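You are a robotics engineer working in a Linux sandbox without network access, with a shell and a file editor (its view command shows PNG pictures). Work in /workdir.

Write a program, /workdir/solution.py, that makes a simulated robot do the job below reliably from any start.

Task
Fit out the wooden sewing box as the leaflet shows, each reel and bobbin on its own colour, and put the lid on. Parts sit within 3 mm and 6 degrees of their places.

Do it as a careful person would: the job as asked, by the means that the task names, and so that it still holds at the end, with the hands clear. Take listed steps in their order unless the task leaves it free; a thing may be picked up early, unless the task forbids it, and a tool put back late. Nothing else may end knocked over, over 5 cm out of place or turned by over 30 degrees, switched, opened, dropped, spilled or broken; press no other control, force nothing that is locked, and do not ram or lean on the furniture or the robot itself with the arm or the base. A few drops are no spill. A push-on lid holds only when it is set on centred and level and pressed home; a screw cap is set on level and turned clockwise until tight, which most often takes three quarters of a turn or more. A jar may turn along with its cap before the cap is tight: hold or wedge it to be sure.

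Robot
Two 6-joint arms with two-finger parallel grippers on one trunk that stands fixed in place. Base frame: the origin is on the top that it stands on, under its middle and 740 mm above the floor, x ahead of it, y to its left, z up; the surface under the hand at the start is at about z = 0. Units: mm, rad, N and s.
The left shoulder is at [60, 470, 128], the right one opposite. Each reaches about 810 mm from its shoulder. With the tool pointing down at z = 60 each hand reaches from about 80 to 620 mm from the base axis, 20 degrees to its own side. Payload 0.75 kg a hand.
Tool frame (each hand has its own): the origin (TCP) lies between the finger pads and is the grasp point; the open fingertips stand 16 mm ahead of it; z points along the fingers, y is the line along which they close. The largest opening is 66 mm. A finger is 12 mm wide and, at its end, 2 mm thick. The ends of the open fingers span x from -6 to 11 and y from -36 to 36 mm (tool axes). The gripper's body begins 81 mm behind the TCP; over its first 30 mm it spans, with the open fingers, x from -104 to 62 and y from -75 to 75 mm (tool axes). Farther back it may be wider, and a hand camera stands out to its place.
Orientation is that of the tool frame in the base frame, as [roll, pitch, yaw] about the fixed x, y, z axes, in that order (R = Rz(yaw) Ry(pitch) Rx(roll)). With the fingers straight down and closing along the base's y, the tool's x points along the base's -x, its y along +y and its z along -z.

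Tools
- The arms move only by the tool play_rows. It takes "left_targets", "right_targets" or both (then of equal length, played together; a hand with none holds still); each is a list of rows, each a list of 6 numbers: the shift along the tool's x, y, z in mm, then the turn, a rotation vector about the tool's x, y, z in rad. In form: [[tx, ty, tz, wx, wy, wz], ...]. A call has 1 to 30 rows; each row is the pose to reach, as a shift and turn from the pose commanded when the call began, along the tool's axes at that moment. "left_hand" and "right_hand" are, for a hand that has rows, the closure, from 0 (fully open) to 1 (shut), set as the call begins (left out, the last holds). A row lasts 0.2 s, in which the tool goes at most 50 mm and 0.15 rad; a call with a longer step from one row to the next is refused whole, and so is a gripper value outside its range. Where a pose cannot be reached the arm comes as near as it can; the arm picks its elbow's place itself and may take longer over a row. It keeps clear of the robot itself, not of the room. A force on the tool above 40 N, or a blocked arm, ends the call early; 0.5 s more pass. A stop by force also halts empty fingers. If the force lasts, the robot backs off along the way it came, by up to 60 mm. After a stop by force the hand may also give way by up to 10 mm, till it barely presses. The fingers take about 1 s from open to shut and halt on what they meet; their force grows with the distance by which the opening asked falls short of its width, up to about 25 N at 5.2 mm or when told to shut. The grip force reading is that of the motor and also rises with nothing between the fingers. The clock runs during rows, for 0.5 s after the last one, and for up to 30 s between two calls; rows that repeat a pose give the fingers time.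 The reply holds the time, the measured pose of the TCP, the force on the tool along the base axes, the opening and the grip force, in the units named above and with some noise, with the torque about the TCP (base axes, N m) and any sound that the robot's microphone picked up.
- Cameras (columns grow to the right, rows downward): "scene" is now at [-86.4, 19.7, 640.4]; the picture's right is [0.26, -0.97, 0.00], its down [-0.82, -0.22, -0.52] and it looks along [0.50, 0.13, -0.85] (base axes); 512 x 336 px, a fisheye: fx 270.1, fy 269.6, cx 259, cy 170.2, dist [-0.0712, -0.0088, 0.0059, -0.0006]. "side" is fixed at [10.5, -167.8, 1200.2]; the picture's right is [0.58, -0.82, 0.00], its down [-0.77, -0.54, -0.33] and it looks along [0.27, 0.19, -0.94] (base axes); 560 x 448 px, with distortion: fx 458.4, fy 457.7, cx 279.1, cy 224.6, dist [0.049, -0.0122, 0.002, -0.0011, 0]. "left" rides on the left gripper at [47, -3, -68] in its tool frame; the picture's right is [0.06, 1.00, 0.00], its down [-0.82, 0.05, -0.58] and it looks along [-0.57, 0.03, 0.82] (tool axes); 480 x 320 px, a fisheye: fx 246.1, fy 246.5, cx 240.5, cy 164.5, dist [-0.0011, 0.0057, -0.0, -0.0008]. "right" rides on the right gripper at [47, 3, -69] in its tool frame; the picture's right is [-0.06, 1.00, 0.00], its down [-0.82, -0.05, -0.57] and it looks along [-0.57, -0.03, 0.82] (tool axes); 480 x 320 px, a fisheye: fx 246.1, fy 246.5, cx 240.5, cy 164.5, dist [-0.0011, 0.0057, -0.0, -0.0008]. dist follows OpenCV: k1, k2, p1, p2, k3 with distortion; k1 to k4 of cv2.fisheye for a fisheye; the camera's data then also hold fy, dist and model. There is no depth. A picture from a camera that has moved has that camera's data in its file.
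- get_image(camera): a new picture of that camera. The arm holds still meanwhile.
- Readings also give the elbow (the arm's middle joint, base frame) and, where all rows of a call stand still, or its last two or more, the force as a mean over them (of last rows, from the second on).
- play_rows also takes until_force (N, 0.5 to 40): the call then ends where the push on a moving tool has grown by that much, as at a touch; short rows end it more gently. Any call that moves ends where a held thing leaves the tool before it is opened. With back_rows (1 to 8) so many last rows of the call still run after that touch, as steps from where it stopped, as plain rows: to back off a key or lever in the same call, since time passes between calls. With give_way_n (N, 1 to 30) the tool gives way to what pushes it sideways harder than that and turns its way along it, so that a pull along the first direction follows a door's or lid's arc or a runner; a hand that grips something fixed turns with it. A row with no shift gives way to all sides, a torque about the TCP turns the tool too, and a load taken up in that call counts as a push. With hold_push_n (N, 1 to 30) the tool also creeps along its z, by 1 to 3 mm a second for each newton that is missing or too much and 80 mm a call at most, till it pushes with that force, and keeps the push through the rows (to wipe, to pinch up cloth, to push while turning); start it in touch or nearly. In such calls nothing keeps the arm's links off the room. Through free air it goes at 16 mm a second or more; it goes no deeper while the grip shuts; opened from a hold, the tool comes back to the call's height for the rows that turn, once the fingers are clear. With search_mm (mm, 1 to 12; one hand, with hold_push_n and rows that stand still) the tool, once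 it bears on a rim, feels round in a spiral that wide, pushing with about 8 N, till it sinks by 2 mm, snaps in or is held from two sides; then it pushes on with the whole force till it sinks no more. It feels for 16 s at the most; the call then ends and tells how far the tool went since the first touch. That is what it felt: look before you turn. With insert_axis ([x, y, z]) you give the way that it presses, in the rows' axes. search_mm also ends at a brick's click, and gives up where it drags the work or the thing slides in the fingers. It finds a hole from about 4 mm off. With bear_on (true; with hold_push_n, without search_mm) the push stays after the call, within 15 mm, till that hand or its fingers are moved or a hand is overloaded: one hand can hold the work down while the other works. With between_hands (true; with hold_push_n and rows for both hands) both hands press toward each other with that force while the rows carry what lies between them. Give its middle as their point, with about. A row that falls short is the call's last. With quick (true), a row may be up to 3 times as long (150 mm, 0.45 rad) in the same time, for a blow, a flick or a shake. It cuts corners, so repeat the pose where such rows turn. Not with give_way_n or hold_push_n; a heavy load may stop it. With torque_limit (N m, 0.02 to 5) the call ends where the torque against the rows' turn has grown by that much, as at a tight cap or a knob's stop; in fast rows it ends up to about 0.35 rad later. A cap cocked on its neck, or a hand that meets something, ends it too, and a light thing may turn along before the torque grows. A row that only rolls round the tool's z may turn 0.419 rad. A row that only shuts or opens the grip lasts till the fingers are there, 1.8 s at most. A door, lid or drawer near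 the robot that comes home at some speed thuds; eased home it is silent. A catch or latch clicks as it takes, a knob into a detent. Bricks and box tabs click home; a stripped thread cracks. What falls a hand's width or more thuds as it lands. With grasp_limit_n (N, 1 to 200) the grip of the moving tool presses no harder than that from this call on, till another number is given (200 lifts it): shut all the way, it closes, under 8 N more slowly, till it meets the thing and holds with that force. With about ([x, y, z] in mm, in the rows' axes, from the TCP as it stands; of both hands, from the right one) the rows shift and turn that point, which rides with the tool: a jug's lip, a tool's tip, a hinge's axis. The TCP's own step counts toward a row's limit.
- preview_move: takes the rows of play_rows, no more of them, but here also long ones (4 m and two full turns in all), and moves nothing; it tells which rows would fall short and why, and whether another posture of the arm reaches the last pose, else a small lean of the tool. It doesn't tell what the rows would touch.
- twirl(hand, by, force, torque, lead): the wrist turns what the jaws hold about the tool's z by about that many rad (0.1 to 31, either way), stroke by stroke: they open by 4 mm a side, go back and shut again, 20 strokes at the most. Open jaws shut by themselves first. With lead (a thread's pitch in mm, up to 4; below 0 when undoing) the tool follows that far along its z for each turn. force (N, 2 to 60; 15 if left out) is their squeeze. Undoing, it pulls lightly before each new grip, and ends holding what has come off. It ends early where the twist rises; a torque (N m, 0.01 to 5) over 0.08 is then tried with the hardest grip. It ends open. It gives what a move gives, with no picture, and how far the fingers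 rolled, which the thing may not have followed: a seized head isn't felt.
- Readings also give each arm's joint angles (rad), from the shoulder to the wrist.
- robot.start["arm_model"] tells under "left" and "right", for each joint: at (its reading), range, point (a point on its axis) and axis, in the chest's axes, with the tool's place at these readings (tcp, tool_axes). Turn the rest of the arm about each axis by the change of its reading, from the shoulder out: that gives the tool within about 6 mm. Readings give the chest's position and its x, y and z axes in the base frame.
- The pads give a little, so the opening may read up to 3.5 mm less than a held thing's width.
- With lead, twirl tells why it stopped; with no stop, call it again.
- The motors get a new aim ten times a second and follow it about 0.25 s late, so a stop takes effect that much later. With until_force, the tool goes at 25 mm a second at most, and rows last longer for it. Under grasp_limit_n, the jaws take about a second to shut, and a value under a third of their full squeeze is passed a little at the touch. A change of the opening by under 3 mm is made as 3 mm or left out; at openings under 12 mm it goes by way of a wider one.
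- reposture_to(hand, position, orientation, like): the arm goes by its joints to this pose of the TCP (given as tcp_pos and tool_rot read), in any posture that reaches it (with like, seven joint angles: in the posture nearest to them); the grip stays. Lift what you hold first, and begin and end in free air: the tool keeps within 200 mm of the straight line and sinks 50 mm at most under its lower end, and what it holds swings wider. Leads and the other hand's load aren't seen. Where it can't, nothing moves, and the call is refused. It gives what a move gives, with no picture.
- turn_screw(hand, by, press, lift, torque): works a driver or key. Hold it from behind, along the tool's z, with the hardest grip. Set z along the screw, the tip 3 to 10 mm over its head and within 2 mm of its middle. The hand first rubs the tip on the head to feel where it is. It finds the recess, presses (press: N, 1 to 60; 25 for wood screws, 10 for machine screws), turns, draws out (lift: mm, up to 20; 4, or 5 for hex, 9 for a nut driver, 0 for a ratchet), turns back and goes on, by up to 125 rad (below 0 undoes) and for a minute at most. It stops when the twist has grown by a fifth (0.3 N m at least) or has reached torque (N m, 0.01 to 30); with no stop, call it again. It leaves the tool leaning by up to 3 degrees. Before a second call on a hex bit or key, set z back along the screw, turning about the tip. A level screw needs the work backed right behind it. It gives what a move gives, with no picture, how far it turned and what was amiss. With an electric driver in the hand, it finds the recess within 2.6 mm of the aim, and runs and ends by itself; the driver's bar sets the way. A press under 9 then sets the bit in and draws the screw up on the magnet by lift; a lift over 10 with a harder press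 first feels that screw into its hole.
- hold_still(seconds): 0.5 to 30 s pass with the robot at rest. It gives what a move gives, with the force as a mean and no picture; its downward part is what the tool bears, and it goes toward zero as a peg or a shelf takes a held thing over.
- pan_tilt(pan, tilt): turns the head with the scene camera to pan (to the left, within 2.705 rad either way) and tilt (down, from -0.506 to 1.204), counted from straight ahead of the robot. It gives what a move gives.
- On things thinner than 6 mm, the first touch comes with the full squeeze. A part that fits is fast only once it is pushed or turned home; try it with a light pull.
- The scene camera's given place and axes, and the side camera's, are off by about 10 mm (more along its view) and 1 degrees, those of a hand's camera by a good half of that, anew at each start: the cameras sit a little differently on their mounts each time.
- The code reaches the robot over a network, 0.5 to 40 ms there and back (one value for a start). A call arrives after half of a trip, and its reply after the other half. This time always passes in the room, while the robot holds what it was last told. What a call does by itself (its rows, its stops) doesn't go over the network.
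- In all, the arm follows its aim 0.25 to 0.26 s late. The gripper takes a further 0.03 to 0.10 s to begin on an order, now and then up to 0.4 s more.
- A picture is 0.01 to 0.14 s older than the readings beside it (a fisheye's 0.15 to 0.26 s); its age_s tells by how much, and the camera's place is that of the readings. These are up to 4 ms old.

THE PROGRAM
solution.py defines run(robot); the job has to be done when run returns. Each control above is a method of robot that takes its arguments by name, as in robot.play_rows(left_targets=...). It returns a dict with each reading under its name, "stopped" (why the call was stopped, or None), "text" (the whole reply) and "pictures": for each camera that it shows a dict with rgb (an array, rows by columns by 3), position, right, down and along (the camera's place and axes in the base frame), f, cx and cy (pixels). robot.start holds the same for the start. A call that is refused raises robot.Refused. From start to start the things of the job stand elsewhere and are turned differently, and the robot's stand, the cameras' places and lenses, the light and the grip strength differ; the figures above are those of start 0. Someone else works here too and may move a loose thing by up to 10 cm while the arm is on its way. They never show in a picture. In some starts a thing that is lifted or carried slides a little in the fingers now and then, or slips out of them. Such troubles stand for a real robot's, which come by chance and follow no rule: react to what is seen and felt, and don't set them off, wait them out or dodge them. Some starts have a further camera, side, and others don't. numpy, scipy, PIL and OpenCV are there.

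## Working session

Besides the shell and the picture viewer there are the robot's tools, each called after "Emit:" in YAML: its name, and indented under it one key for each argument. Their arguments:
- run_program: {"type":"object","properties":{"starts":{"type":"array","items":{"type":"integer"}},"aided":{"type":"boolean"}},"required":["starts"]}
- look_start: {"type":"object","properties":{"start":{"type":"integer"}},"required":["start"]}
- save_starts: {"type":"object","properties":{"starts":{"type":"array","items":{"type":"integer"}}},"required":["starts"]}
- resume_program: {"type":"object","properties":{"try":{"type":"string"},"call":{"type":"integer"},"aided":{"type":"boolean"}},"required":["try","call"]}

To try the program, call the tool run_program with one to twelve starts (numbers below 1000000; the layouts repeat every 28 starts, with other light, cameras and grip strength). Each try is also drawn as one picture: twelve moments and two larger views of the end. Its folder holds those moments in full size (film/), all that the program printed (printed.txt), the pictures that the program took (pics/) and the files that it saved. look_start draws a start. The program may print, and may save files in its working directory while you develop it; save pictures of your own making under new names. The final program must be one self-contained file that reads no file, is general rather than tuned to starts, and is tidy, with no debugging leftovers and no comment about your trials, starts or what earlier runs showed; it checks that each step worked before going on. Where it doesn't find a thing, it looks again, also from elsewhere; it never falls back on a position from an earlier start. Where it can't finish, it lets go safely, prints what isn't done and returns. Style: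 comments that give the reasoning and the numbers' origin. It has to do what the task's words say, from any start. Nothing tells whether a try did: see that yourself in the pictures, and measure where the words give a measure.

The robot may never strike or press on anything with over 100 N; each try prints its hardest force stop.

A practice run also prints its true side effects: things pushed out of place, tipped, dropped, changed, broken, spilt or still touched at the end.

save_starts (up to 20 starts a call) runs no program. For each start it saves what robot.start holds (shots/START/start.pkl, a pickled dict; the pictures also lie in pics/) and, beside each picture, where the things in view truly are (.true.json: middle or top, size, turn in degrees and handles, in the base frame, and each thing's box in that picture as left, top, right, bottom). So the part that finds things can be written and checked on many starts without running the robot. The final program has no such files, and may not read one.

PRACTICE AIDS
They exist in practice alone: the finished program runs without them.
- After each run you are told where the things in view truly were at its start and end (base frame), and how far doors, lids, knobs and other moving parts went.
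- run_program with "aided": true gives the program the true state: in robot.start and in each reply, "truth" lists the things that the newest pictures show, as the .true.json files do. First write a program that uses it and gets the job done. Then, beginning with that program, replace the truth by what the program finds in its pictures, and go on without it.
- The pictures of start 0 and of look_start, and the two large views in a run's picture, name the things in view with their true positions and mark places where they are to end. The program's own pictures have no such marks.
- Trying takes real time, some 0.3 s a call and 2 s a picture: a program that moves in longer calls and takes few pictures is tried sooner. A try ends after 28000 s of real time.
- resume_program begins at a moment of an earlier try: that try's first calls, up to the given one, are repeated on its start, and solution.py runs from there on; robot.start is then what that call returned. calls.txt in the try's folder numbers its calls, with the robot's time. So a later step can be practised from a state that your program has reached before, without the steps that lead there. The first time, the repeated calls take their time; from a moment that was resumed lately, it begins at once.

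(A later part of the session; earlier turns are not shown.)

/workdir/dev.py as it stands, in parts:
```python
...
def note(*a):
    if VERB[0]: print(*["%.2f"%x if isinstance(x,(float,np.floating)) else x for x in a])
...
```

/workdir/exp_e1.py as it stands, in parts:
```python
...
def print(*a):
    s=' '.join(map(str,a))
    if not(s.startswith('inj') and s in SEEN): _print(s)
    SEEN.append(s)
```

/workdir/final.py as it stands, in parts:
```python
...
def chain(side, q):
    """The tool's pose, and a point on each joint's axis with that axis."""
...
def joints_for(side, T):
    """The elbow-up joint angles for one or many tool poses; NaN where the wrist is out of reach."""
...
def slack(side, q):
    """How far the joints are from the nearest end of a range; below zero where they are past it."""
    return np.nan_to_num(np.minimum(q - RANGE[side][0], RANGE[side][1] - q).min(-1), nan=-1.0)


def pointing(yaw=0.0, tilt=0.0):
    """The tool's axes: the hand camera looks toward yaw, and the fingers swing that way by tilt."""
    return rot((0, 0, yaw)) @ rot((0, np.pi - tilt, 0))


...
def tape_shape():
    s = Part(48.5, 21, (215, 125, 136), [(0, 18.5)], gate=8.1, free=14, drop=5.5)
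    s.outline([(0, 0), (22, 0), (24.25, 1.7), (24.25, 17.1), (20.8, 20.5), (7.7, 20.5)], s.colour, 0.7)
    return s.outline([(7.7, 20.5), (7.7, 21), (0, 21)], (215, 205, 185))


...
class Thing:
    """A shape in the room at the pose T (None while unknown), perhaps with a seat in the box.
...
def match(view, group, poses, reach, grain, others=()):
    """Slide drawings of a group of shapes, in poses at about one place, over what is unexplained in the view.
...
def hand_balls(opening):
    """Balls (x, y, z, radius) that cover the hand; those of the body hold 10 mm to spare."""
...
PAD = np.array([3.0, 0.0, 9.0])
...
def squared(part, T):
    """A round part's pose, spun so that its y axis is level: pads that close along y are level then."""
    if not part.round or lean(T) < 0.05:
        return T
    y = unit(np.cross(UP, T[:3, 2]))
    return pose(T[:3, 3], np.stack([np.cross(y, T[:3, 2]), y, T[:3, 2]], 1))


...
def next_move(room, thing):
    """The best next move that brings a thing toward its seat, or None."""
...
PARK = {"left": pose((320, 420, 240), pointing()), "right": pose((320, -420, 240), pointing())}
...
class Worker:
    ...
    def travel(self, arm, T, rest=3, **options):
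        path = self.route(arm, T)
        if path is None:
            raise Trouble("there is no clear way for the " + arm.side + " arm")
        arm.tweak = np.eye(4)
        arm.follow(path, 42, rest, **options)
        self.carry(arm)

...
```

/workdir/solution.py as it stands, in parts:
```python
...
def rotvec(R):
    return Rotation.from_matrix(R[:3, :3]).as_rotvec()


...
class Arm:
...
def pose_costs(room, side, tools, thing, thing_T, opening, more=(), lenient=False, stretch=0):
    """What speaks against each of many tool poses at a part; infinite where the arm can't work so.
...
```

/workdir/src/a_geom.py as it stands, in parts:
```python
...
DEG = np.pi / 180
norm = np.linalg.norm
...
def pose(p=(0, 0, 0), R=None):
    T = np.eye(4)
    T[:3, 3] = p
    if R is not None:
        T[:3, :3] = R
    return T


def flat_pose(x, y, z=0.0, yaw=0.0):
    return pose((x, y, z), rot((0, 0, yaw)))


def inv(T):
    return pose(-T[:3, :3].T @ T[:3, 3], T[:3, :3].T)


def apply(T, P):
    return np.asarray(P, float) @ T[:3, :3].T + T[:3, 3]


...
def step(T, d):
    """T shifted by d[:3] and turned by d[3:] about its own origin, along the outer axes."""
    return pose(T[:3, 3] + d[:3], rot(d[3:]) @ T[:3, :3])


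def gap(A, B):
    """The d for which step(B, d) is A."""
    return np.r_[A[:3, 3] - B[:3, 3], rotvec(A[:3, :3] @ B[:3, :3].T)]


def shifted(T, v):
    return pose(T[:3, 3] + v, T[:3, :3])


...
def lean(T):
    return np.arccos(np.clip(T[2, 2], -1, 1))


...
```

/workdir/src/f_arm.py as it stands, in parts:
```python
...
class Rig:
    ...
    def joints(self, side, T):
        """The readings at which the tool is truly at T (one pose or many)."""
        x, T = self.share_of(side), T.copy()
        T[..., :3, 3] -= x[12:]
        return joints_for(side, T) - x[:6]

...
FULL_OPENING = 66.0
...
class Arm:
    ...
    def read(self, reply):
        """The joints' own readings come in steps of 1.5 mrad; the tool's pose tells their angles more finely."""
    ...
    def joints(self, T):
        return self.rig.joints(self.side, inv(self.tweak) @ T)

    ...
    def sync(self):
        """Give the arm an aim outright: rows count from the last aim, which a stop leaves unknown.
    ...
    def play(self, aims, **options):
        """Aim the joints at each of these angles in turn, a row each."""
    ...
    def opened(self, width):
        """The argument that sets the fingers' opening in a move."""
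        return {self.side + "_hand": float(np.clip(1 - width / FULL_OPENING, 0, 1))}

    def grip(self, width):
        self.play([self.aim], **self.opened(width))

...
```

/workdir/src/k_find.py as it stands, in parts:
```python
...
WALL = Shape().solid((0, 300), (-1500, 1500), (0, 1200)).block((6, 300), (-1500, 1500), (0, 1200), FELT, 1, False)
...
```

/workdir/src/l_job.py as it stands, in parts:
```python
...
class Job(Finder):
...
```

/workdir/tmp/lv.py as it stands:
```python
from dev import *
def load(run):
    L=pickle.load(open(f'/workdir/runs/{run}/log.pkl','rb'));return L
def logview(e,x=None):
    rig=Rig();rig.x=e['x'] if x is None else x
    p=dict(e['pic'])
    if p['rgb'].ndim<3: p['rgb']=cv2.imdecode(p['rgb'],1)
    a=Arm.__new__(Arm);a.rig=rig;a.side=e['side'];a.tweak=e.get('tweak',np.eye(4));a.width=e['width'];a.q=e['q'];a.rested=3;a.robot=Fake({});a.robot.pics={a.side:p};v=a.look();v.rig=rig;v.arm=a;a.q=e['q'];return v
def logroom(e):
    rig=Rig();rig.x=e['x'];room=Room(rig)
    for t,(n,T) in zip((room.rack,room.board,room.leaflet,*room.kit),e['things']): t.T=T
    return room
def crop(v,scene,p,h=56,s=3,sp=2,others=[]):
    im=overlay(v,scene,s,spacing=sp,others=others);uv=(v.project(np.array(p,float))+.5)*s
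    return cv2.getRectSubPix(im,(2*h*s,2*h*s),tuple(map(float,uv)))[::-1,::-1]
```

```bash
cd /workdir && cat > tmp/v1.py <<'EOF'
exec(open('tmp/lv.py').read())
import os,re
# collect calibrated rigs and the rooms at each first plan
rigs=[];cases=[]
for d in sorted(glob.glob('runs/0[34]*_start*')):
    if int(d[5:8])<34 or not os.path.exists(d+'/log.pkl'): continue
    L=pickle.load(open(d+'/log.pkl','rb'))['log']
    if len(L)<150: continue
    rigs.append(L[140]['x'][:30].copy()); first=set()
    for l in open(d+'/notes.txt'):
        m=re.match(r'\s*(\d+) == (.+?) (left|right) (seat|table|hand) (\S+) (\[.*\]) (\S+)',l)
        if m and (m.group(2) not in first):
            first.add(m.group(2))
            e=L[min(int(m.group(1)),len(L)-1)]
            cases.append(dict(run=d[5:],layout=int(d.split('start')[1])%28,name=m.group(2),cost=float(m.group(5)),onto=m.group(4),e={k:e[k] for k in('x','things','seated','walls')}))
pickle.dump((rigs,cases),open('tmp/cases.pkl','wb'))
print(len(rigs),len(cases),sorted({c['layout'] for c in cases}));print(np.std(rigs,0)[:15]*1000)
EOF
./py tmp/v1.py
cat > tmp/v2.py <<'EOF'
exec(open('tmp/lv.py').read())
rigs,cases=pickle.load(open('tmp/cases.pkl','rb'))
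def mkroom(c,x=None,jit=None):
    e=dict(c['e']);e['x']=e['x'].copy()
    if x is not None: e['x'][:30]=x
    room=logroom(e)
    for t,s in zip(room.kit,e['seated']): t.seated=s
    for k,T in e['walls'].items():
        room.walls[k]=Thing('wall',WALL);room.walls[k].T=T
    th=next(t for t in room.kit if t.name==c['name'] and not t.seated)
    if jit is not None: th.T=step(th.T,jit)
    return room,th
def choose(room,th):
    for lv,(room.gap,room.daring) in enumerate(((15,0),(7,0),(7,3))):
        p=next_move(room,th)
        if p: return lv,p
    return None,None
EOF
cat > tmp/v3.py <<'EOF'
exec(open('tmp/v2.py').read())
c=next(c for c in cases if c['run']==sys.argv[1] and c['name']==sys.argv[2])
rng=np.random.default_rng(0)
for i in range(int(sys.argv[3])):
    room,th=mkroom(c,rigs[rng.integers(len(rigs))],rng.normal(size=6)*(2,2,.3,0,0,.03))
    t0=time.time();lv,p=choose(room,th)
    if p:
        T=squared(th.shape,th.T)@p.take
        print(i,lv,p.side,p.onto,'%.1f'%p.cost,p.span,'q',room.rig.joints(p.side,T),'lean goal %.2f'%lean(p.goal),'%.0fs'%(time.time()-t0),flush=True)
    else: print(i,'NONE',th.middle,'%.0fs'%(time.time()-t0),flush=True)
EOF
(./py tmp/v3.py 038_start117 "blue reel" 12 > tmp/o1.txt 2>&1 &) ; ./py tmp/v3.py 038_start118 "tape measure" 12; sleep 100; cat tmp/o1.txt
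```

```text
67 973 [0, 1, 2, 3, 4, 5, 6, 7, 8, 9, 10, 12, 13, 14, 15, 16, 17, 18, 19, 20, 21, 22, 23, 24, 25, 26, 27]
[  14.36    4.47    5.59   43.15   20.43   29.66 3697.31 3998.21 7674.34    6.19    7.59    6.17  230.43 1216.82 1018.67]
0 0 left table 23.0 48.5 q [ 0.1  -0.31  2.67  0.28  0.97  0.67] lean goal 0.00 2s
1 0 left seat 24.7 48.5 q [ 0.22 -0.42  2.73  0.11  0.93  0.98] lean goal 0.00 1s
2 0 left table 22.7 48.5 q [ 0.1  -0.33  2.68  0.21  0.99  0.69] lean goal 0.00 2s
3 0 left table 23.0 48.5 q [ 0.1  -0.32  2.68  0.28  0.97  0.7 ] lean goal 0.00 2s
4 0 left table 22.4 48.5 q [ 0.1  -0.34  2.69  0.22  1.    0.69] lean goal 0.00 2s
5 0 left table 23.0 48.5 q [ 0.09 -0.31  2.67  0.26  0.99  0.68] lean goal 0.00 2s
6 0 left table 22.8 48.5 q [ 0.11 -0.33  2.68  0.23  0.96  0.73] lean goal 0.00 2s
7 0 left table 22.7 48.5 q [ 0.1  -0.32  2.68  0.23  0.97  0.76] lean goal 0.00 2s
8 0 left table 23.7 48.5 q [ 0.03 -0.32  2.69  0.31  0.96  0.74] lean goal 0.00 2s
9 0 left table 23.4 48.5 q [ 0.06 -0.33  2.69  0.27  1.    0.74] lean goal 0.00 2s
10 0 left table 24.0 48.5 q [ 0.06 -0.31  2.67  0.36  1.01  0.72] lean goal 0.00 2s
11 0 left table 22.9 48.5 q [ 0.08 -0.31  2.67  0.27  0.98  0.67] lean goal 0.00 2s
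0 0 left table 16.4 28 q [-0.27  0.06  2.47 -0.26  1.22 -0.26] lean goal 0.00 1s
1 0 left table 11.6 28 q [-0.42 -0.15  2.6  -0.27  1.1  -0.34] lean goal 1.57 7s
2 0 left table 22.9 28 q [-0.27  0.08  2.44 -0.31  1.24 -0.24] lean goal 0.00 1s
3 0 left table 17.9 28 q [-0.29  0.07  2.47 -0.25  1.23 -0.25] lean goal 0.00 1s
4 0 left table 9.1 28 q [-0.4  -0.18  2.62 -0.28  1.09 -0.4 ] lean goal 1.57 7s
5 0 left table 18.9 28 q [-0.28  0.07  2.45 -0.27  1.24 -0.26] lean goal 0.00 1s
6 0 left table 18.2 28 q [-0.28  0.08  2.44 -0.29  1.23 -0.23] lean goal 0.00 1s
7 0 left table 18.7 28 q [-0.29  0.07  2.45 -0.29  1.25 -0.21] lean goal 0.00 1s
8 0 left table 12.2 28 q [-0.46 -0.15  2.6  -0.18  1.05 -0.34] lean goal 1.57 7s
9 0 left table 9.7 28 q [-0.43 -0.17  2.62 -0.23  1.08 -0.34] lean goal 1.57 7s
10 0 left table 16.5 28 q [-0.31  0.07  2.46 -0.17  1.27 -0.22] lean goal 0.00 1s
11 0 left table 21.8 28 q [-0.29  0.07  2.46 -0.26  1.23 -0.27] lean goal 0.00 2s
```

```bash
cd /workdir && cp solution.py tmp/solution_044_final.py && cat > exp_prev.py <<'EOF'

_reaches=Arm.reaches
def reaches_logged(a,T,straight=True):
    real=a.robot
    class F:
        def preview_move(s,**k): s.o=real.preview_move(**k);return s.o
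    f=a.robot=F();f.o=None
    try: r=_reaches(a,T,straight)
    finally: a.robot=real
    if not r: note('PREVIEW',a.side,straight,T[:3,3],(a.joints(T)*100).round(),'w',a.width,f.o and f.o['text'])
    return r
Arm.reaches=reaches_logged
_nm=next_move
def next_move(room,thing):
    p=_nm(room,thing)
    note('MOVE',thing.name,room.gap,room.daring,len(room.refused),p and (p.onto,round(p.cost,1),p.span,round(float(lean(p.goal)),2)),thing.middle,rotvec(thing.T)*57.3)
    return p
EOF
./build exp_prev.py; tail -3 solution.py | cut -c1-100
```

```text
    try: (globals().get('run2') or _run)(robot)
    finally:
        pickle.dump(dict(log=LOG,head=HEAD,start=robot.start),open('log.pkl','wb'));open('notes.txt'
```

Emit:
run_program:
  starts: [173,174]
  aided: true

```text
start 173: the program ran to its end; ended at 1181 s after 1159 calls; force stops 0; side effects: none; picture: runs/045_start173/film.png
truly, at the start (base frame, mm): wooden sewing box middle [272.0, 1.0, 34.0], turned -92.0 degrees; long divider middle [358.0, -277.0, 30.0], turned -4.0 degrees; short divider middle [360.0, -245.0, 30.0], turned -4.0 degrees; short divider middle [362.0, -213.0, 30.0], turned -4.0 degrees; red cotton reel middle [257.0, 378.0, 30.0], turned 80.0 degrees; red plastic bobbin middle [304.0, 215.0, 21.0], turned -90.0 degrees; blue cotton reel middle [166.0, 380.0, 14.0], turned -85.0 degrees; blue plastic bobbin middle [304.0, 395.0, 21.0], turned -90.0 degrees; green cotton reel middle [68.0, 127.0, 22.0], turned -22.0 degrees; green plastic bobbin middle [304.0, 335.0, 21.0], turned -90.0 degrees; yellow cotton reel middle [420.0, 100.0, 22.0], turned -133.0 degrees; yellow plastic bobbin middle [304.0, 275.0, 21.0], turned -90.0 degrees; pincushion middle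 [524.0, 360.0, 18.0], turned 108.0 degrees; round tape measure middle [357.0, 462.0, 11.0], turned 52.0 degrees; silver thimble middle [448.0, 294.0, 11.0], turned -7.0 degrees; needle case middle [216.0, 330.0, 33.0], turned -32.0 degrees
truly, at the end (base frame, mm): wooden sewing box middle [275.0, 1.0, 34.0], turned -92.0 degrees; long divider middle [274.0, 2.0, 32.0], turned 88.0 degrees; short divider middle [273.0, -43.0, 32.0], turned 178.0 degrees; short divider middle [276.0, 46.0, 32.0], turned 178.0 degrees; red cotton reel middle [322.0, 108.0, 32.0], turned -13.0 degrees; red plastic bobbin middle [338.0, 19.0, 44.0], turned -34.0 degrees; blue cotton reel middle [316.0, -108.0, 32.0], turned -38.0 degrees; blue plastic bobbin middle [299.0, -18.0, 44.0], turned -166.0 degrees; green cotton reel middle [317.0, -68.0, 32.0], turned 36.0 degrees; green plastic bobbin middle [301.0, 20.0, 44.0], turned 167.0 degrees; yellow cotton reel middle [321.0, 68.0, 32.0], turned 150.0 degrees; yellow plastic bobbin middle [337.0, -19.0, 44.0], turned 120.0 degrees; pincushion middle [235.0, 90.0, 28.0], turned 73.0 degrees; round tape measure middle [228.0, -85.0, 21.0], turned -164.0 degrees; silver thimble middle [231.0, 23.0, 41.0], turned -99.0 degrees; needle case middle [230.0, -18.0, 35.0], turned -3.0 degrees
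The box is fitted out and its lid is on.
cpu 73 pictures 211

start 174: the program ran to its end; ended at 1261 s after 1219 calls; force stops 0; side effects: none; picture: runs/045_start174/film.png
truly, at the start (base frame, mm): wooden sewing box middle [262.0, -10.0, 34.0], turned -91.0 degrees; long divider middle [320.0, -301.0, 30.0], turned 6.0 degrees; short divider middle [316.0, -269.0, 30.0], turned 6.0 degrees; short divider middle [313.0, -237.0, 30.0], turned 6.0 degrees; red cotton reel middle [163.0, 310.0, 30.0], turned -154.0 degrees; red plastic bobbin middle [268.0, 217.0, 21.0], turned -93.0 degrees; blue cotton reel middle [488.0, 296.0, 22.0], turned -144.0 degrees; blue plastic bobbin middle [278.0, 397.0, 21.0], turned -93.0 degrees; green cotton reel middle [240.0, 167.0, 25.0], turned -173.0 degrees; green plastic bobbin middle [275.0, 337.0, 21.0], turned -93.0 degrees; yellow cotton reel middle [415.0, 309.0, 22.0], turned -149.0 degrees; yellow plastic bobbin middle [272.0, 277.0, 21.0], turned -93.0 degrees; pincushion middle [348.0, 531.0, 18.0], turned -160.0 degrees; round tape measure middle [198.0, 526.0, 11.0], turned -127.0 degrees; silver thimble middle [528.0, 402.0, 11.0], turned 45.0 degrees; needle case middle [201.0, 421.0, 33.0], turned 122.0 degrees
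truly, at the end (base frame, mm): wooden sewing box middle [262.0, -10.0, 34.0], turned -91.0 degrees; long divider middle [262.0, -10.0, 32.0], turned 89.0 degrees; short divider middle [261.0, -54.0, 32.0], turned 179.0 degrees; short divider middle [263.0, 34.0, 32.0], turned -1.0 degrees; red cotton reel middle [309.0, 97.0, 32.0], turned 126.0 degrees; red plastic bobbin middle [326.0, 8.0, 44.0], turned -48.0 degrees; blue cotton reel middle [304.0, -119.0, 32.0], turned 169.0 degrees; blue plastic bobbin middle [287.0, -30.0, 44.0], turned -108.0 degrees; green cotton reel middle [305.0, -79.0, 32.0], turned -34.0 degrees; green plastic bobbin middle [288.0, 9.0, 44.0], turned -170.0 degrees; yellow cotton reel middle [308.0, 57.0, 32.0], turned 147.0 degrees; yellow plastic bobbin middle [325.0, -30.0, 44.0], turned 113.0 degrees; pincushion middle [221.0, 78.0, 28.0], turned -146.0 degrees; round tape measure middle [216.0, -98.0, 21.0], turned 122.0 degrees; silver thimble middle [219.0, 10.0, 41.0], turned 164.0 degrees; needle case middle [219.0, -29.0, 35.0], turned 154.0 degrees
no hand can get at the tape measure
no hand can get at the tape measure
the fingers missed the thimble
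The box is fitted out and its lid is on.
cpu 122 pictures 210
```

```bash
cd /workdir && cp tmp/solution_044_final.py solution.py; grep -n "blue reel\|PREVIEW" runs/045_start173/notes.txt | grep "MOVE\|==\|PREVIEW\|TROUB" | cut -c1-420; echo; grep -n "tape\|PREVIEW\|thimble" runs/045_start174/notes.txt | grep "MOVE\|==\|PREVIEW\|TROUB" | cut -c1-420
```

```text
220: 99 MOVE blue reel 15 0 0 ('table', (25.7), 28, 0.0) [167.9 381.7  14.2] [-5.  89.1  4.6]
221: 99 == blue reel left table 25.72 [146.  379.3  13.9] 1.56
237:107 MOVE blue reel 15 0 0 ('seat', (3.1), 28, 0.0) [459.8 455.9  22.4] [-0.4 -0.1  0. ]
238:107 == blue reel left seat 3.14 [459.9 455.8   0.4] 0.01

322:132 MOVE tape measure 15 0 0 ('table', (22.4), 48.5, 0.0) [188.9 530.7  11.3] [1.4 0.6 0.4]
323:132 PREVIEW left False [192.9 526.6  27. ] [  9. -32. 268.  21.  94.  62.] w 66.10 left hand would fall short: row 1 (row 1: the arm would meet the robot's body; short by 65.0 mm and 0.087 rad; no clear posture reaches the last pose from here)
325:132 MOVE tape measure 15 0 1 ('table', (22.9), 48.5, 0.0) [188.9 530.7  11.3] [1.4 0.6 0.4]
326:132 PREVIEW left False [190.7 528.8  28.5] [  -8.  -12.  260.   32.  111. -277.] w 66.10 left hand would fall short: row 1 (row 1: the arm would meet the robot's body; short by 104.0 mm and 0.506 rad; no clear posture reaches the last pose from here)
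328:132 MOVE tape measure 15 0 2 ('table', (23.1), 48.5, 0.0) [188.9 530.7  11.3] [1.4 0.6 0.4]
329:132 PREVIEW left False [192.3 524.9  26.1] [ -9. -27. 270.  34.  98.  60.] w 66.10 left hand would fall short: row 1 (row 1: the arm would meet the robot's body; short by 80.0 mm and 0.14 rad; no clear posture reaches the last pose from here)
331:132 MOVE tape measure 15 0 3 ('table', (23.6), 48.5, 0.0) [188.9 530.7  11.3] [1.4 0.6 0.4]
332:132 PREVIEW left False [190.8 527.3  28. ] [ -26.   -6.  263.   44.  114. -279.] w 66.10 left hand would fall short: row 1 (row 1: the arm would meet the robot's body; short by 117.0 mm and 0.524 rad; no clear posture reaches the last pose from here)
334:132 MOVE tape measure 15 0 4 ('table', (23.9), 48.5, 0.0) [188.9 530.7  11.3] [1.4 0.6 0.4]
335:132 == tape measure left table 23.93 [188.8 531.    0.8] 0.03
336:132 PREVIEW left True [195.4 526.8  25.2] [  2.  -5. 253.  24. 113.  26.] w 66.10 left hand would fall short: row 1 (row 1: the arm would meet the robot's body; short by 80.0 mm and 0.035 rad; another posture of the arm reaches the last pose)
338:132 MOVE tape measure 15 0 5 ('table', (26.9), 48.5, 0.0) [188.9 530.7  11.3] [1.4 0.6 0.4]
339:132 PREVIEW left False [194.8 524.8  24.1] [-15.   2. 254.  35. 117.  27.] w 66.10 left hand would fall short: row 1 (row 1: the arm would meet the robot's body; short by 83.0 mm and 0.279 rad; no clear posture reaches the last pose from here; it does with the tool turned by [-0.017, 0.471, 0.227] rad about the base axes)
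341:132 MOVE tape measure 15 0 6 ('table', (27.4), 48.5, 0.0) [188.9 530.7  11.3] [1.4 0.6 0.4]
342:132 == tape measure left table 27.44 [188.8 531.    0.8] 0.03
343:132 PREVIEW left True [192.1 528.6  28. ] [  -2.    4.  249.   26.  123. -293.] w 66.10 left hand would fall short: row 1 (row 1: the arm would meet the robot's body; short by 77.0 mm and 0.035 rad; another posture of the arm reaches the last pose)
345:132 MOVE tape measure 15 0 7 None [188.9 530.7  11.3] [1.4 0.6 0.4]
346:132 MOVE tape measure 7 0 7 None [188.9 530.7  11.3] [1.4 0.6 0.4]
347:132 MOVE tape measure 7 3 7 ('table', (58.0), 48.5, 0.0) [188.9 530.7  11.3] [1.4 0.6 0.4]
348:132 PREVIEW left False [191.  523.4  25.2] [-30. -23. 274.  48. 101.  55.] w 66.10 left hand would fall short: row 1 (row 1: joint 6 at its end (1 is at the shoulder); short by 76.0 mm and 2.234 rad; no clear posture reaches the last pose from here)
350:132 MOVE tape measure 7 3 8 None [188.9 530.7  11.3] [1.4 0.6 0.4]
351:132 TROUBLE Trouble('no hand can get at the tape measure')
354:133 MOVE tape measure 15 0 0 ('table', (22.4), 48.5, 0.0) [189.4 529.6  11.9] [0.3 0.5 1.8]
355:133 PREVIEW left False [193.5 525.8  27.6] [ 12. -32. 267.  18.  94.  63.] w 66.10 left hand would fall short: row 1 (row 1: the arm would meet the robot's body; short by 22.0 mm and 0.052 rad; no clear posture reaches the last pose from here; it does with the tool turned by [-0.419, 0.297, 0.105] rad about the base axes)
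357:133 MOVE tape measure 15 0 1 ('table', (22.9), 48.5, 0.0) [189.4 529.6  11.9] [0.3 0.5 1.8]
358:133 PREVIEW left False [191.2 527.9  29. ] [  -5.  -12.  259.   30.  111. -276.] w 66.10 left hand would fall short: row 1 (row 1: the arm would meet the robot's body; short by 44.0 mm and 0.384 rad; no clear posture reaches the last pose from here; it does with the tool turned by [-0.367, 0.279, 0.244] rad about the base axes)
360:133 MOVE tape measure 15 0 2 ('table', (23.0), 48.5, 0.0) [189.4 529.6  11.9] [0.3 0.5 1.8]
361:133 PREVIEW left False [192.9 524.   26.8] [ -7. -27. 269.  32.  98.  62.] w 66.10 left hand would fall short: row 1 (row 1: the arm would meet the robot's body; short by 37.0 mm and 0.14 rad; no clear posture reaches the last pose from here)
363:133 MOVE tape measure 15 0 3 ('table', (23.5), 48.5, 0.0) [189.4 529.6  11.9] [0.3 0.5 1.8]
364:133 PREVIEW left False [191.4 526.5  28.6] [ -24.   -7.  262.   42.  114. -277.] w 66.10 left hand would fall short: row 1 (row 1: the arm would meet the robot's body; short by 58.0 mm and 0.454 rad; no clear posture reaches the last pose from here)
366:133 MOVE tape measure 15 0 4 ('table', (23.9), 48.5, 0.0) [189.4 529.6  11.9] [0.3 0.5 1.8]
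367:133 == tape measure left table 23.93 [189.3 529.6   1.4] 0.01
368:133 PREVIEW left True [196.  526.   25.8] [  4.  -5. 253.  22. 114.  28.] w 66.10 left hand would fall short: row 1 (row 1: the arm would meet the robot's body; short by 74.0 mm and 0.035 rad; another posture of the arm reaches the last pose)
370:133 MOVE tape measure 15 0 5 ('table', (25.2), 48.5, 0.0) [189.4 529.6  11.9] [0.3 0.5 1.8]
371:133 PREVIEW left False [195.4 524.   24.7] [-13.   2. 254.  33. 118.  29.] w 66.10 left hand would fall short: row 1 (row 1: the arm would meet the robot's body; short by 78.0 mm and 0.279 rad; no clear posture reaches the last pose from here; it does with the tool turned by [-0.349, 0.244, 0.314] rad about the base axes)
373:133 MOVE tape measure 15 0 6 ('table', (26.7), 48.5, 0.0) [189.4 529.6  11.9] [0.3 0.5 1.8]
374:133 == tape measure left table 26.74 [189.3 529.6   1.4] 0.01
375:133 PREVIEW left True [192.7 527.8  28.6] [   0.    4.  248.   24.  123. -292.] w 66.10 left hand would fall short: row 1 (row 1: the arm would meet the robot's body; short by 33.0 mm and 0.017 rad; another posture of the arm reaches the last pose)
377:133 MOVE tape measure 15 0 7 None [189.4 529.6  11.9] [0.3 0.5 1.8]
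378:133 MOVE tape measure 7 0 7 None [189.4 529.6  11.9] [0.3 0.5 1.8]
379:133 MOVE tape measure 7 3 7 ('table', (41.0), 48.5, 0.0) [189.4 529.6  11.9] [0.3 0.5 1.8]
380:133 PREVIEW left False [191.7 522.5  25.8] [-27. -24. 273.  46. 101.  57.] w 66.10 left hand would fall short: row 1 (row 1: joint 6 at its end (1 is at the shoulder); short by 75.0 mm and 2.217 rad; no clear posture reaches the last pose from here)
382:133 MOVE tape measure 7 3 8 ('table', (44.9), 48.5, 0.0) [189.4 529.6  11.9] [0.3 0.5 1.8]
383:133 PREVIEW left False [193.4 525.9  27.7] [ -19.   17.  247.   36.  131. -294.] w 66.10 left hand would fall short: row 1 (row 1: the arm would meet the robot's body; short by 78.0 mm and 0.314 rad; no clear posture reaches the last pose from here; it does with the tool turned by [-0.279, 0.209, 0.384] rad about the base axes)
385:133 MOVE tape measure 7 3 9 ('table', (50.6), 48.5, 0.0) [189.4 529.6  11.9] [0.3 0.5 1.8]
386:133 PREVIEW left False [190.2 527.3  29.1] [ -25.  -26.  273.   47.  102. -255.] w 66.10 left hand would fall short: row 1 (row 1: the arm would meet the robot's body; short by 76.0 mm and 0.733 rad; no clear posture reaches the last pose from here)
388:133 MOVE tape measure 7 3 10 None [189.4 529.6  11.9] [0.3 0.5 1.8]
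389:133 TROUBLE Trouble('no hand can get at the tape measure')
392:134 MOVE tape measure 15 0 0 ('table', (22.5), 48.5, 0.0) [189.4 529.6  12.2] [0.3 0.2 2.3]
393:134 PREVIEW left False [193.4 525.9  28. ] [ 12. -32. 268.  18.  94.  63.] w 66.10 left hand would fall short: row 1 (row 1: the arm would meet the robot's body; short by 22.0 mm and 0.052 rad; no clear posture reaches the last pose from here; it does with the tool turned by [-0.419, 0.297, 0.105] rad about the base axes)
395:134 MOVE tape measure 15 0 1 ('table', (22.9), 48.5, 0.0) [189.4 529.6  12.2] [0.3 0.2 2.3]
396:134 PREVIEW left False [191.1 528.   29.4] [  -5.  -13.  259.   30.  111. -276.] w 66.10 left hand would fall short: row 1 (row 1: the arm would meet the robot's body; short by 44.0 mm and 0.384 rad; no clear posture reaches the last pose from here; it does with the tool turned by [-0.384, 0.262, 0.244] rad about the base axes)
398:134 MOVE tape measure 15 0 2 ('table', (23.0), 48.5, 0.0) [189.4 529.6  12.2] [0.3 0.2 2.3]
399:134 PREVIEW left False [192.9 524.1  27.1] [ -7. -28. 269.  32.  98.  61.] w 66.10 left hand would fall short: row 1 (row 1: the arm would meet the robot's body; short by 36.0 mm and 0.122 rad; no clear posture reaches the last pose from here)
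401:134 MOVE tape measure 15 0 3 ('table', (23.5), 48.5, 0.0) [189.4 529.6  12.2] [0.3 0.2 2.3]
402:134 PREVIEW left False [191.3 526.6  29. ] [ -24.   -7.  262.   42.  114. -278.] w 66.10 left hand would fall short: row 1 (row 1: the arm would meet the robot's body; short by 57.0 mm and 0.454 rad; no clear posture reaches the last pose from here)
404:134 MOVE tape measure 15 0 4 ('table', (24.0), 48.5, 0.0) [189.4 529.6  12.2] [0.3 0.2 2.3]
405:134 == tape measure left table 24.02 [189.3 529.7   1.7] 0.01
415:139 MOVE tape measure 15 0 4 ('seat', (15.3), 48.5, 0.0) [419.5 479.7  11.1] [-1.  -0.  -4.7]
416:139 == tape measure left seat 15.29 [419.5 479.5   0.6] 0.02
440:150 PREVIEW left False [190.6 424.1  57.6] [ -4. -46. 264. -29. 109. 235.] w 52.80 left hand would fall short: row 1 (row 1: the arm would meet the robot's body; short by 12.0 mm and 0.122 rad; no clear posture reaches the last pose from here; it does with the tool turned by [0.314, 0.401, -0.14] rad about the base axes)
460:159 MOVE thimble 15 0 0 ('seat', (2.4), 18, 0.0) [518.3 407.4  11.2] [-0.7  0.3  0.1]
461:159 == thimble left seat 2.35 [518.3 407.2   0.2] 0.01
465:161 TROUBLE Trouble('the fingers missed the thimble')
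470:168 MOVE thimble 15 0 0 ('seat', (2.6), 18, 0.0) [541.9 476.2  11. ] [-2.3 -0.2 -0.3]
471:168 == thimble left seat 2.60 [541.9 475.8  -0. ] 0.04
```

```bash
cd /workdir && cat > exp_map.py <<'EOF'

def run2(robot):
    job=Job(robot);arm=job.arms['left'];arm.sync()
    job.travel(arm,PARK['left'],**arm.opened(FULL_OPENING))
    out=[]
    def ask(T):
        q=joints_for('left',T);qo=joints_for('left',shifted(T,(80,0,80)))
        if slack('left',q)<0 or not np.isfinite(qo).all(): return None
        back=inv(chain('left',arm.aim)[0])
        poses=[chain('left',p)[0] for p in np.linspace(arm.aim,qo,4)[1:]]+[shifted(T,(0,0,0))]
        rows=[gap(back@P,np.eye(4)).tolist() for P in poses]
        try: return robot.preview_move(left_targets=rows)['text']
        except robot.Refused as e: return 'REF '+str(e)
    part=tape_shape()
    for x,y in ((189,530),(181,528)):
        for tilt in np.array([0,16,-16,24,-24,32,-32,40,-40,46,-46])*DEG:
            R=pointing(0,tilt);G=pose((0,0,18.5)-R@PAD,R)
            for a in range(24):
                T=flat_pose(x,y,0.5,a*np.pi/12)@G
                out.append((x,y,tilt,a,T,ask(T)))
    pickle.dump(out,open('map.pkl','wb'))
EOF
./build exp_map.py
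```

```text
(no output)
```

Emit:
run_program:
  starts: [174]
  aided: true

```text
start 174: the program ran to its end; ended at 10 s after 384 calls; force stops 0; side effects: none; picture: runs/046_start174/film.png
truly, at the start (base frame, mm): wooden sewing box middle [262.0, -10.0, 34.0], turned -91.0 degrees; long divider middle [320.0, -301.0, 30.0], turned 6.0 degrees; short divider middle [316.0, -269.0, 30.0], turned 6.0 degrees; short divider middle [313.0, -237.0, 30.0], turned 6.0 degrees; red cotton reel middle [163.0, 310.0, 30.0], turned -154.0 degrees; red plastic bobbin middle [268.0, 217.0, 21.0], turned -93.0 degrees; blue cotton reel middle [488.0, 296.0, 22.0], turned -144.0 degrees; blue plastic bobbin middle [278.0, 397.0, 21.0], turned -93.0 degrees; green cotton reel middle [240.0, 167.0, 25.0], turned -173.0 degrees; green plastic bobbin middle [275.0, 337.0, 21.0], turned -93.0 degrees; yellow cotton reel middle [415.0, 309.0, 22.0], turned -149.0 degrees; yellow plastic bobbin middle [272.0, 277.0, 21.0], turned -93.0 degrees; pincushion middle [348.0, 531.0, 18.0], turned -160.0 degrees; round tape measure middle [198.0, 526.0, 11.0], turned -127.0 degrees; silver thimble middle [528.0, 402.0, 11.0], turned 45.0 degrees; needle case middle [201.0, 421.0, 33.0], turned 122.0 degrees
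truly, at the end (base frame, mm): wooden sewing box middle [262.0, -10.0, 34.0], turned -91.0 degrees; long divider middle [320.0, -301.0, 30.0], turned 6.0 degrees; short divider middle [316.0, -269.0, 30.0], turned 6.0 degrees; short divider middle [313.0, -237.0, 30.0], turned 6.0 degrees; red cotton reel middle [163.0, 310.0, 30.0], turned -154.0 degrees; red plastic bobbin middle [268.0, 217.0, 21.0], turned -93.0 degrees; blue cotton reel middle [488.0, 296.0, 22.0], turned -144.0 degrees; blue plastic bobbin middle [278.0, 397.0, 21.0], turned -93.0 degrees; green cotton reel middle [240.0, 167.0, 25.0], turned -173.0 degrees; green plastic bobbin middle [275.0, 337.0, 21.0], turned -93.0 degrees; yellow cotton reel middle [415.0, 309.0, 22.0], turned -149.0 degrees; yellow plastic bobbin middle [272.0, 277.0, 21.0], turned -93.0 degrees; pincushion middle [348.0, 531.0, 18.0], turned -160.0 degrees; round tape measure middle [198.0, 526.0, 11.0], turned -127.0 degrees; silver thimble middle [528.0, 402.0, 11.0], turned 45.0 degrees; needle case middle [201.0, 421.0, 33.0], turned 122.0 degrees
cpu 1 pictures 0
```

```bash
cd /workdir && cp tmp/solution_044_final.py solution.py; cat > tmp/v4.py <<'EOF'
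exec(open('tmp/v2.py').read())
import re,collections
M=pickle.load(open('runs/046_start174/map.pkl','rb'))
print(collections.Counter(re.sub(r'-?[\d.]+','#',t or 'None')[:150] for *_,t in M).most_common(12))
L=load('045_start174')['log'];e=L[132]
room,th=mkroom(dict(e=e,name='tape measure'))
print({k:w.T[:2,3] for k,w in room.walls.items()},room.rig.x[:15]*1000, th.T[:3,3])
for x in (189,181):
    print(x)
    for tilt in sorted({m[2] for m in M}):
        row=[m for m in M if m[0]==x and m[2]==tilt]
        s=''.join(' ' if m[5] is None else 'o' if 'short by' not in m[5] else 'B' if 'body' in m[5] else 'j' for m in row)
        T=np.array([m[4] for m in row]);c=pose_costs(room,'left',T,th,flat_pose(x,530,0.5),63.5)
        print('%4.0f'%(tilt/DEG),s,' ',' '.join(' .' if not np.isfinite(v) else '%2.0f'%v for v in c))
EOF
./py tmp/v4.py
```

```text
[("left hand would fall short: row # (row #: the arm would meet the robot's body; short by # mm and # rad; no clear posture reaches the last pose from he", 311), ('None', 146), ('every row is in reach', 61), ('left hand would fall short: row #, # (row #: joint # at its end (# is at the shoulder); short by # mm and # rad; no clear posture reaches the last pos', 7), ('left hand would fall short: row #, # (row #: joint # at its end (# is at the shoulder); short by # mm and # rad; another posture of the arm reaches th', 3)]
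{0: array([678.,   0.]), 1: array([  0., 591.])} [ -17.39    7.17   -6.35   74.5    53.29   58.76 1843.28 1078.62 2777.74   -0.81    6.28    1.46 -236.06 -461.58 -662.04] [188.81 530.99   0.81]
189
 -46 oooooBBB         BBBBBBo    .  .  .  .  .  .  .  .  .  .  .  .  .  .  .  .  .  .  .  .  .  .  1  .
 -40 oooooBBB         BBBBBBo    .  .  .  .  .  .  .  .  .  .  .  .  .  .  .  .  .  .  .  .  3  1  0  .
 -32 oooooBBBB       BBBBBBBo    .  .  .  .  .  .  .  .  .  .  .  .  .  .  .  .  .  .  .  .  0  0  0  .
 -24 oooooBBBBBBBB  BBBBBBBBo    .  .  .  .  .  .  .  .  .  .  .  .  .  .  .  .  .  .  .  .  0  0  7  .
 -16 ooooBBBBBBBBBjBBBBBBBBBB    .  .  .  .  .  .  .  .  .  .  .  .  .  .  .  .  .  .  .  .  7  0  .  .
   0 BooBBBBBBBBBjj BBBBBBBBB    .  .  .  .  .  .  .  .  .  .  .  .  .  .  .  .  .  .  .  .  .  .  .  .
  16 BBBBBBBBBBBBj  oBBBBBBBB    .  .  .  .  .  .  .  .  .  .  .  .  .  .  .  .  .  .  .  .  .  .  .  .
  24 BBBBBBBBBBBoj   BBBBBBBB    .  .  .  .  .  .  .  .  .  .  .  .  .  .  .  .  .  .  .  .  .  .  .  .
  32     BBBBBBBo    oBBBB       .  .  .  .  .  .  .  .  1  1  2  .  .  .  .  .  .  .  .  .  .  .  .  .
  40      BBBBBBo    oBBB        .  .  .  .  .  .  .  .  1  1  3  .  .  .  .  .  .  .  .  .  .  .  .  .
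  46      BBBBBBo     BBB        .  .  .  .  .  .  .  .  8  7  5  .  .  .  .  .  .  .  .  .  .  .  .  .
181
 -46 oooooBBB         BBBBBBo    .  .  .  .  .  .  .  .  .  .  .  .  .  .  .  .  .  .  .  .  .  .  3  .
 -40 ooooBBBB         BBBBBBo    .  .  .  .  .  .  .  .  .  .  .  .  .  .  .  .  .  .  .  .  9  6  1  .
 -32 ooooBBBBB        BBBBBBB    .  .  .  .  .  .  .  .  .  .  .  .  .  .  .  .  .  .  .  .  5  5  1  .
 -24 ooooBBBBBBBBB   BBBBBBBB    .  .  .  .  .  .  .  .  .  .  .  .  .  .  .  .  .  .  .  .  .  4  3  .
 -16 ooooBBBBBBBBBjBBBBBBBBBB    .  .  .  .  .  .  .  .  .  .  .  .  .  .  .  .  .  .  .  .  .  4  .  .
   0 BBBBBBBBBBBBjj BBBBBBBBB    .  .  .  .  .  .  .  .  .  .  .  .  .  .  .  .  .  .  .  .  .  .  .  .
  16 BBBBBBBBBBBBj  oBBBBBBBB    .  .  .  .  .  .  .  .  .  .  .  .  .  .  .  .  .  .  .  .  .  .  .  .
  24 B  BBBBBBBBBj   BBBBBBBB    .  .  .  .  .  .  .  .  .  .  9  .  .  .  .  .  .  .  .  .  .  .  .  .
  32     BBBBBBBB    BBBBB       .  .  .  .  .  .  .  .  8  5  2  .  .  .  .  .  .  .  .  .  .  .  .  .
  40      BBBBBBB    BBBB        .  .  .  .  .  .  .  .  8  7  4  .  .  .  .  .  .  .  .  .  .  .  .  .
  46      BBBBBBB     BBB        .  .  .  .  .  .  .  . 11 16  .  .  .  .  .  .  .  .  .  .  .  .  .  .
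```

```bash
cd /workdir && grep -h "wall 1" runs/0*_start{6,34,62,118,174}/notes.txt | tr '\n' ';' | cut -c1-600; cat > exp_map.py <<'EOF'

def run2(robot):
    job=Job(robot);arm=job.arms['left'];arm.sync()
    job.travel(arm,PARK['left'],**arm.opened(FULL_OPENING))
    out=[]
    def ask(T):
        q=joints_for('left',T);qo=joints_for('left',shifted(T,(80,0,80)))
        if slack('left',q)<0 or not np.isfinite(qo).all(): return None
        back=inv(chain('left',arm.aim)[0])
        poses=[chain('left',p)[0] for p in np.linspace(arm.aim,qo,4)[1:]]+[shifted(T,(0,0,0))]
        rows=[gap(back@P,np.eye(4)).tolist() for P in poses]
        try: return robot.preview_move(left_targets=rows)['text']
        except robot.Refused as e: return 'REF '+str(e)
    # least radius that is allowed, by bisection
    for w in (66,55.5,35):
      arm.grip(w);arm.play([arm.aim]*4)
      for b,z in ((25,18.5),(25,30),(-40,18.5),(0,18.5)):
        for tilt in (-32,-46) if b==25 and z<20 else (-32,):
            R=pointing(0,tilt*DEG);G=pose((0,0,z)-R@PAD,R)
            for a in (0,-40,-55,-70,55) if b==25 else (0,-55,55):
                lo,hi=90,170
                for _ in range(6):
                    r=(lo+hi)/2
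                    t=ask(flat_pose(60+r*np.cos(b*DEG),470+r*np.sin(b*DEG),0.5,(a+b)*DEG)@G)
                    if t and 'short by' not in t: hi=r
                    else: lo=r
                out.append('w %.0f bearing %d z %.0f tilt %d spin %d: r %.0f'%(arm.width,b,z,tilt,a,hi))
    open('map.txt','w').write('\n'.join(out))
EOF
./build exp_map.py
```

```text
  2 wall 1 633.00;  2 wall 1 633.00; 13 wall 1 603.00; 14 wall 1 600.00;  2 wall 1 633.00; 13 wall 1 603.00; 14 wall 1 600.00;  2 wall 1 591.00;  2 wall 1 618.00; 13 wall 1 600.00; 14 wall 1 597.00;  2 wall 1 600.00; 13 wall 1 600.00; 14 wall 1 597.00;  2 wall 1 600.00; 13 wall 1 600.00; 14 wall 1 597.00;  2 wall 1 636.00; 13 wall 1 600.00; 14 wall 1 597.00;
```

Emit:
run_program:
  starts: [174]
  aided: true

```text
start 174: the program ran to its end; ended at 17 s after 386 calls; force stops 0; side effects: none; picture: runs/047_start174/film.png
truly, at the start (base frame, mm): wooden sewing box middle [262.0, -10.0, 34.0], turned -91.0 degrees; long divider middle [320.0, -301.0, 30.0], turned 6.0 degrees; short divider middle [316.0, -269.0, 30.0], turned 6.0 degrees; short divider middle [313.0, -237.0, 30.0], turned 6.0 degrees; red cotton reel middle [163.0, 310.0, 30.0], turned -154.0 degrees; red plastic bobbin middle [268.0, 217.0, 21.0], turned -93.0 degrees; blue cotton reel middle [488.0, 296.0, 22.0], turned -144.0 degrees; blue plastic bobbin middle [278.0, 397.0, 21.0], turned -93.0 degrees; green cotton reel middle [240.0, 167.0, 25.0], turned -173.0 degrees; green plastic bobbin middle [275.0, 337.0, 21.0], turned -93.0 degrees; yellow cotton reel middle [415.0, 309.0, 22.0], turned -149.0 degrees; yellow plastic bobbin middle [272.0, 277.0, 21.0], turned -93.0 degrees; pincushion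 middle [348.0, 531.0, 18.0], turned -160.0 degrees; round tape measure middle [198.0, 526.0, 11.0], turned -127.0 degrees; silver thimble middle [528.0, 402.0, 11.0], turned 45.0 degrees; needle case middle [201.0, 421.0, 33.0], turned 122.0 degrees
truly, at the end (base frame, mm): wooden sewing box middle [262.0, -10.0, 34.0], turned -91.0 degrees; long divider middle [320.0, -301.0, 30.0], turned 6.0 degrees; short divider middle [316.0, -269.0, 30.0], turned 6.0 degrees; short divider middle [313.0, -237.0, 30.0], turned 6.0 degrees; red cotton reel middle [163.0, 310.0, 30.0], turned -154.0 degrees; red plastic bobbin middle [268.0, 217.0, 21.0], turned -93.0 degrees; blue cotton reel middle [488.0, 296.0, 22.0], turned -144.0 degrees; blue plastic bobbin middle [278.0, 397.0, 21.0], turned -93.0 degrees; green cotton reel middle [240.0, 167.0, 25.0], turned -173.0 degrees; green plastic bobbin middle [275.0, 337.0, 21.0], turned -93.0 degrees; yellow cotton reel middle [415.0, 309.0, 22.0], turned -149.0 degrees; yellow plastic bobbin middle [272.0, 277.0, 21.0], turned -93.0 degrees; pincushion middle [348.0, 531.0, 18.0], turned -160.0 degrees; round tape measure middle [198.0, 526.0, 11.0], turned -127.0 degrees; silver thimble middle [528.0, 402.0, 11.0], turned 45.0 degrees; needle case middle [201.0, 421.0, 33.0], turned 122.0 degrees
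cpu 1 pictures 0
```

```bash
cd /workdir && cp tmp/solution_044_final.py solution.py; python - <<'EOF'
L=open('runs/047_start174/map.txt').read().split('\n');n=len(L)//3
for a,b,c in zip(L[:n],L[n:2*n],L[2*n:]): print(a,'|',b.split()[1],b.split()[-1],'|',c.split()[1],c.split()[-1])
EOF
```

```text
w 66 bearing 25 z 18 tilt -32 spin 0: r 111 | 56 114 | 35 118
w 66 bearing 25 z 18 tilt -32 spin -40: r 135 | 56 135 | 35 131
w 66 bearing 25 z 18 tilt -32 spin -55: r 148 | 56 144 | 35 138
w 66 bearing 25 z 18 tilt -32 spin -70: r 160 | 56 156 | 35 149
w 66 bearing 25 z 18 tilt -32 spin 55: r 150 | 56 148 | 35 141
w 66 bearing 25 z 18 tilt -46 spin 0: r 111 | 56 114 | 35 115
w 66 bearing 25 z 18 tilt -46 spin -40: r 131 | 56 131 | 35 128
w 66 bearing 25 z 18 tilt -46 spin -55: r 144 | 56 141 | 35 135
w 66 bearing 25 z 18 tilt -46 spin -70: r 154 | 56 149 | 35 140
w 66 bearing 25 z 18 tilt -46 spin 55: r 148 | 56 144 | 35 136
w 66 bearing 25 z 30 tilt -32 spin 0: r 118 | 56 119 | 35 121
w 66 bearing 25 z 30 tilt -32 spin -40: r 139 | 56 138 | 35 134
w 66 bearing 25 z 30 tilt -32 spin -55: r 148 | 56 144 | 35 138
w 66 bearing 25 z 30 tilt -32 spin -70: r 159 | 56 155 | 35 148
w 66 bearing 25 z 30 tilt -32 spin 55: r 150 | 56 146 | 35 140
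w 66 bearing -40 z 18 tilt -32 spin 0: r 110 | 56 112 | 35 116
w 66 bearing -40 z 18 tilt -32 spin -55: r 150 | 56 146 | 35 140
w 66 bearing -40 z 18 tilt -32 spin 55: r 150 | 56 148 | 35 141
w 66 bearing 0 z 18 tilt -32 spin 0: r 111 | 56 111 | 35 112
w 66 bearing 0 z 18 tilt -32 spin -55: r 150 | 56 146 | 35 139
w 66 bearing 0 z 18 tilt -32 spin 55: r 151 | 56 148 | 35 140
```

```bash
cd /workdir && cat > tmp/v5.py <<'EOF'
from dev import *
import re
from scipy.optimize import least_squares
D=[list(map(float,re.findall(r'-?\d+',l))) for l in open('runs/047_start174/map.txt')]
def T_of(w,b,z,tilt,a,r):
    R=pointing(0,tilt*DEG);G=pose((0,0,z+.5)-R@PAD,R)
    return flat_pose(60+r*np.cos(b*DEG),470+r*np.sin(b*DEG),0.5,(a+b)*DEG)@G
Ts=np.array([T_of(*d) for d in D]);W=np.array([d[0] for d in D])
def dist(p,Ts,W):
    out=[]
    for x,y,z,R in np.reshape(p,(-1,4)):
        for k in(-1,1):
            P=np.einsum('nij,nj->ni',Ts[:,:3,:3],np.c_[0*W+x,k*(W/2+y),0*W+z])+Ts[:,:3,3]
            out.append(norm(P[:,:2]-(60,470),axis=1)-R)
    return np.min(out,0)
for p0 in ([0,10,-20,110],[0,0,10,110,0,25,-40,110]):
    f=least_squares(lambda p:dist(p,Ts,W),p0);print(f.x,np.std(f.fun),np.abs(f.fun).max())
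    M=[m for m in pickle.load(open('runs/046_start174/map.pkl','rb')) if m[5] and 'joint' not in m[5] and abs(m[2])>0.3]
    ok=np.array(['short' not in m[5] for m in M]);d=dist(f.x,np.array([m[4] for m in M]),np.full(len(M),66.))
    print('passed: least',np.sort(d[ok])[:8],' refused: most',np.sort(d[~ok])[-12:])
# the planner's own finger balls
B=[hand_balls(w) for w in W];d=np.array([ (norm(apply(T,b[b[:,3]==0,:3])[:,:2]-(60,470),axis=1)).min() for T,b in zip(Ts,B)]);print(d.round())
EOF
./py tmp/v5.py
```

```text
[ -2.58   0.99 -19.99 137.94] 2.12050863142533 4.55260172613805
passed: least [-8.74 -5.2  -2.23 -2.18 -1.83 -0.56  0.47  0.55]  refused: most [-5.86 -4.81 -4.71 -4.16 -3.64 -3.56 -3.28 -1.22 -1.22 -0.59  0.31  2.09]
[  -2.58    0.99  -19.99  137.94  -92.77   12.64 -107.48  219.08] 2.120508631489503 4.552599726921528
passed: least [-136.35 -118.51 -115.62  -99.42  -95.72  -84.73   -2.23   -0.56]  refused: most [-6.91 -6.91 -6.2  -4.81 -4.71 -3.64 -3.56 -3.28 -1.22 -0.59  0.31  2.09]
[108. 108. 113. 113. 115. 107. 104. 111. 113. 115. 114. 112. 113. 112. 115. 107. 115. 115. 108. 115. 116. 109. 110. 113. 113. 117. 108. 106. 112. 113. 115. 114. 113.
 113. 112. 115. 107. 115. 117. 106. 115. 117. 111. 112. 114. 115. 116. 107. 109. 114. 112. 115. 114. 115. 114. 114. 115. 109. 115. 116. 105. 114. 115.]
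```

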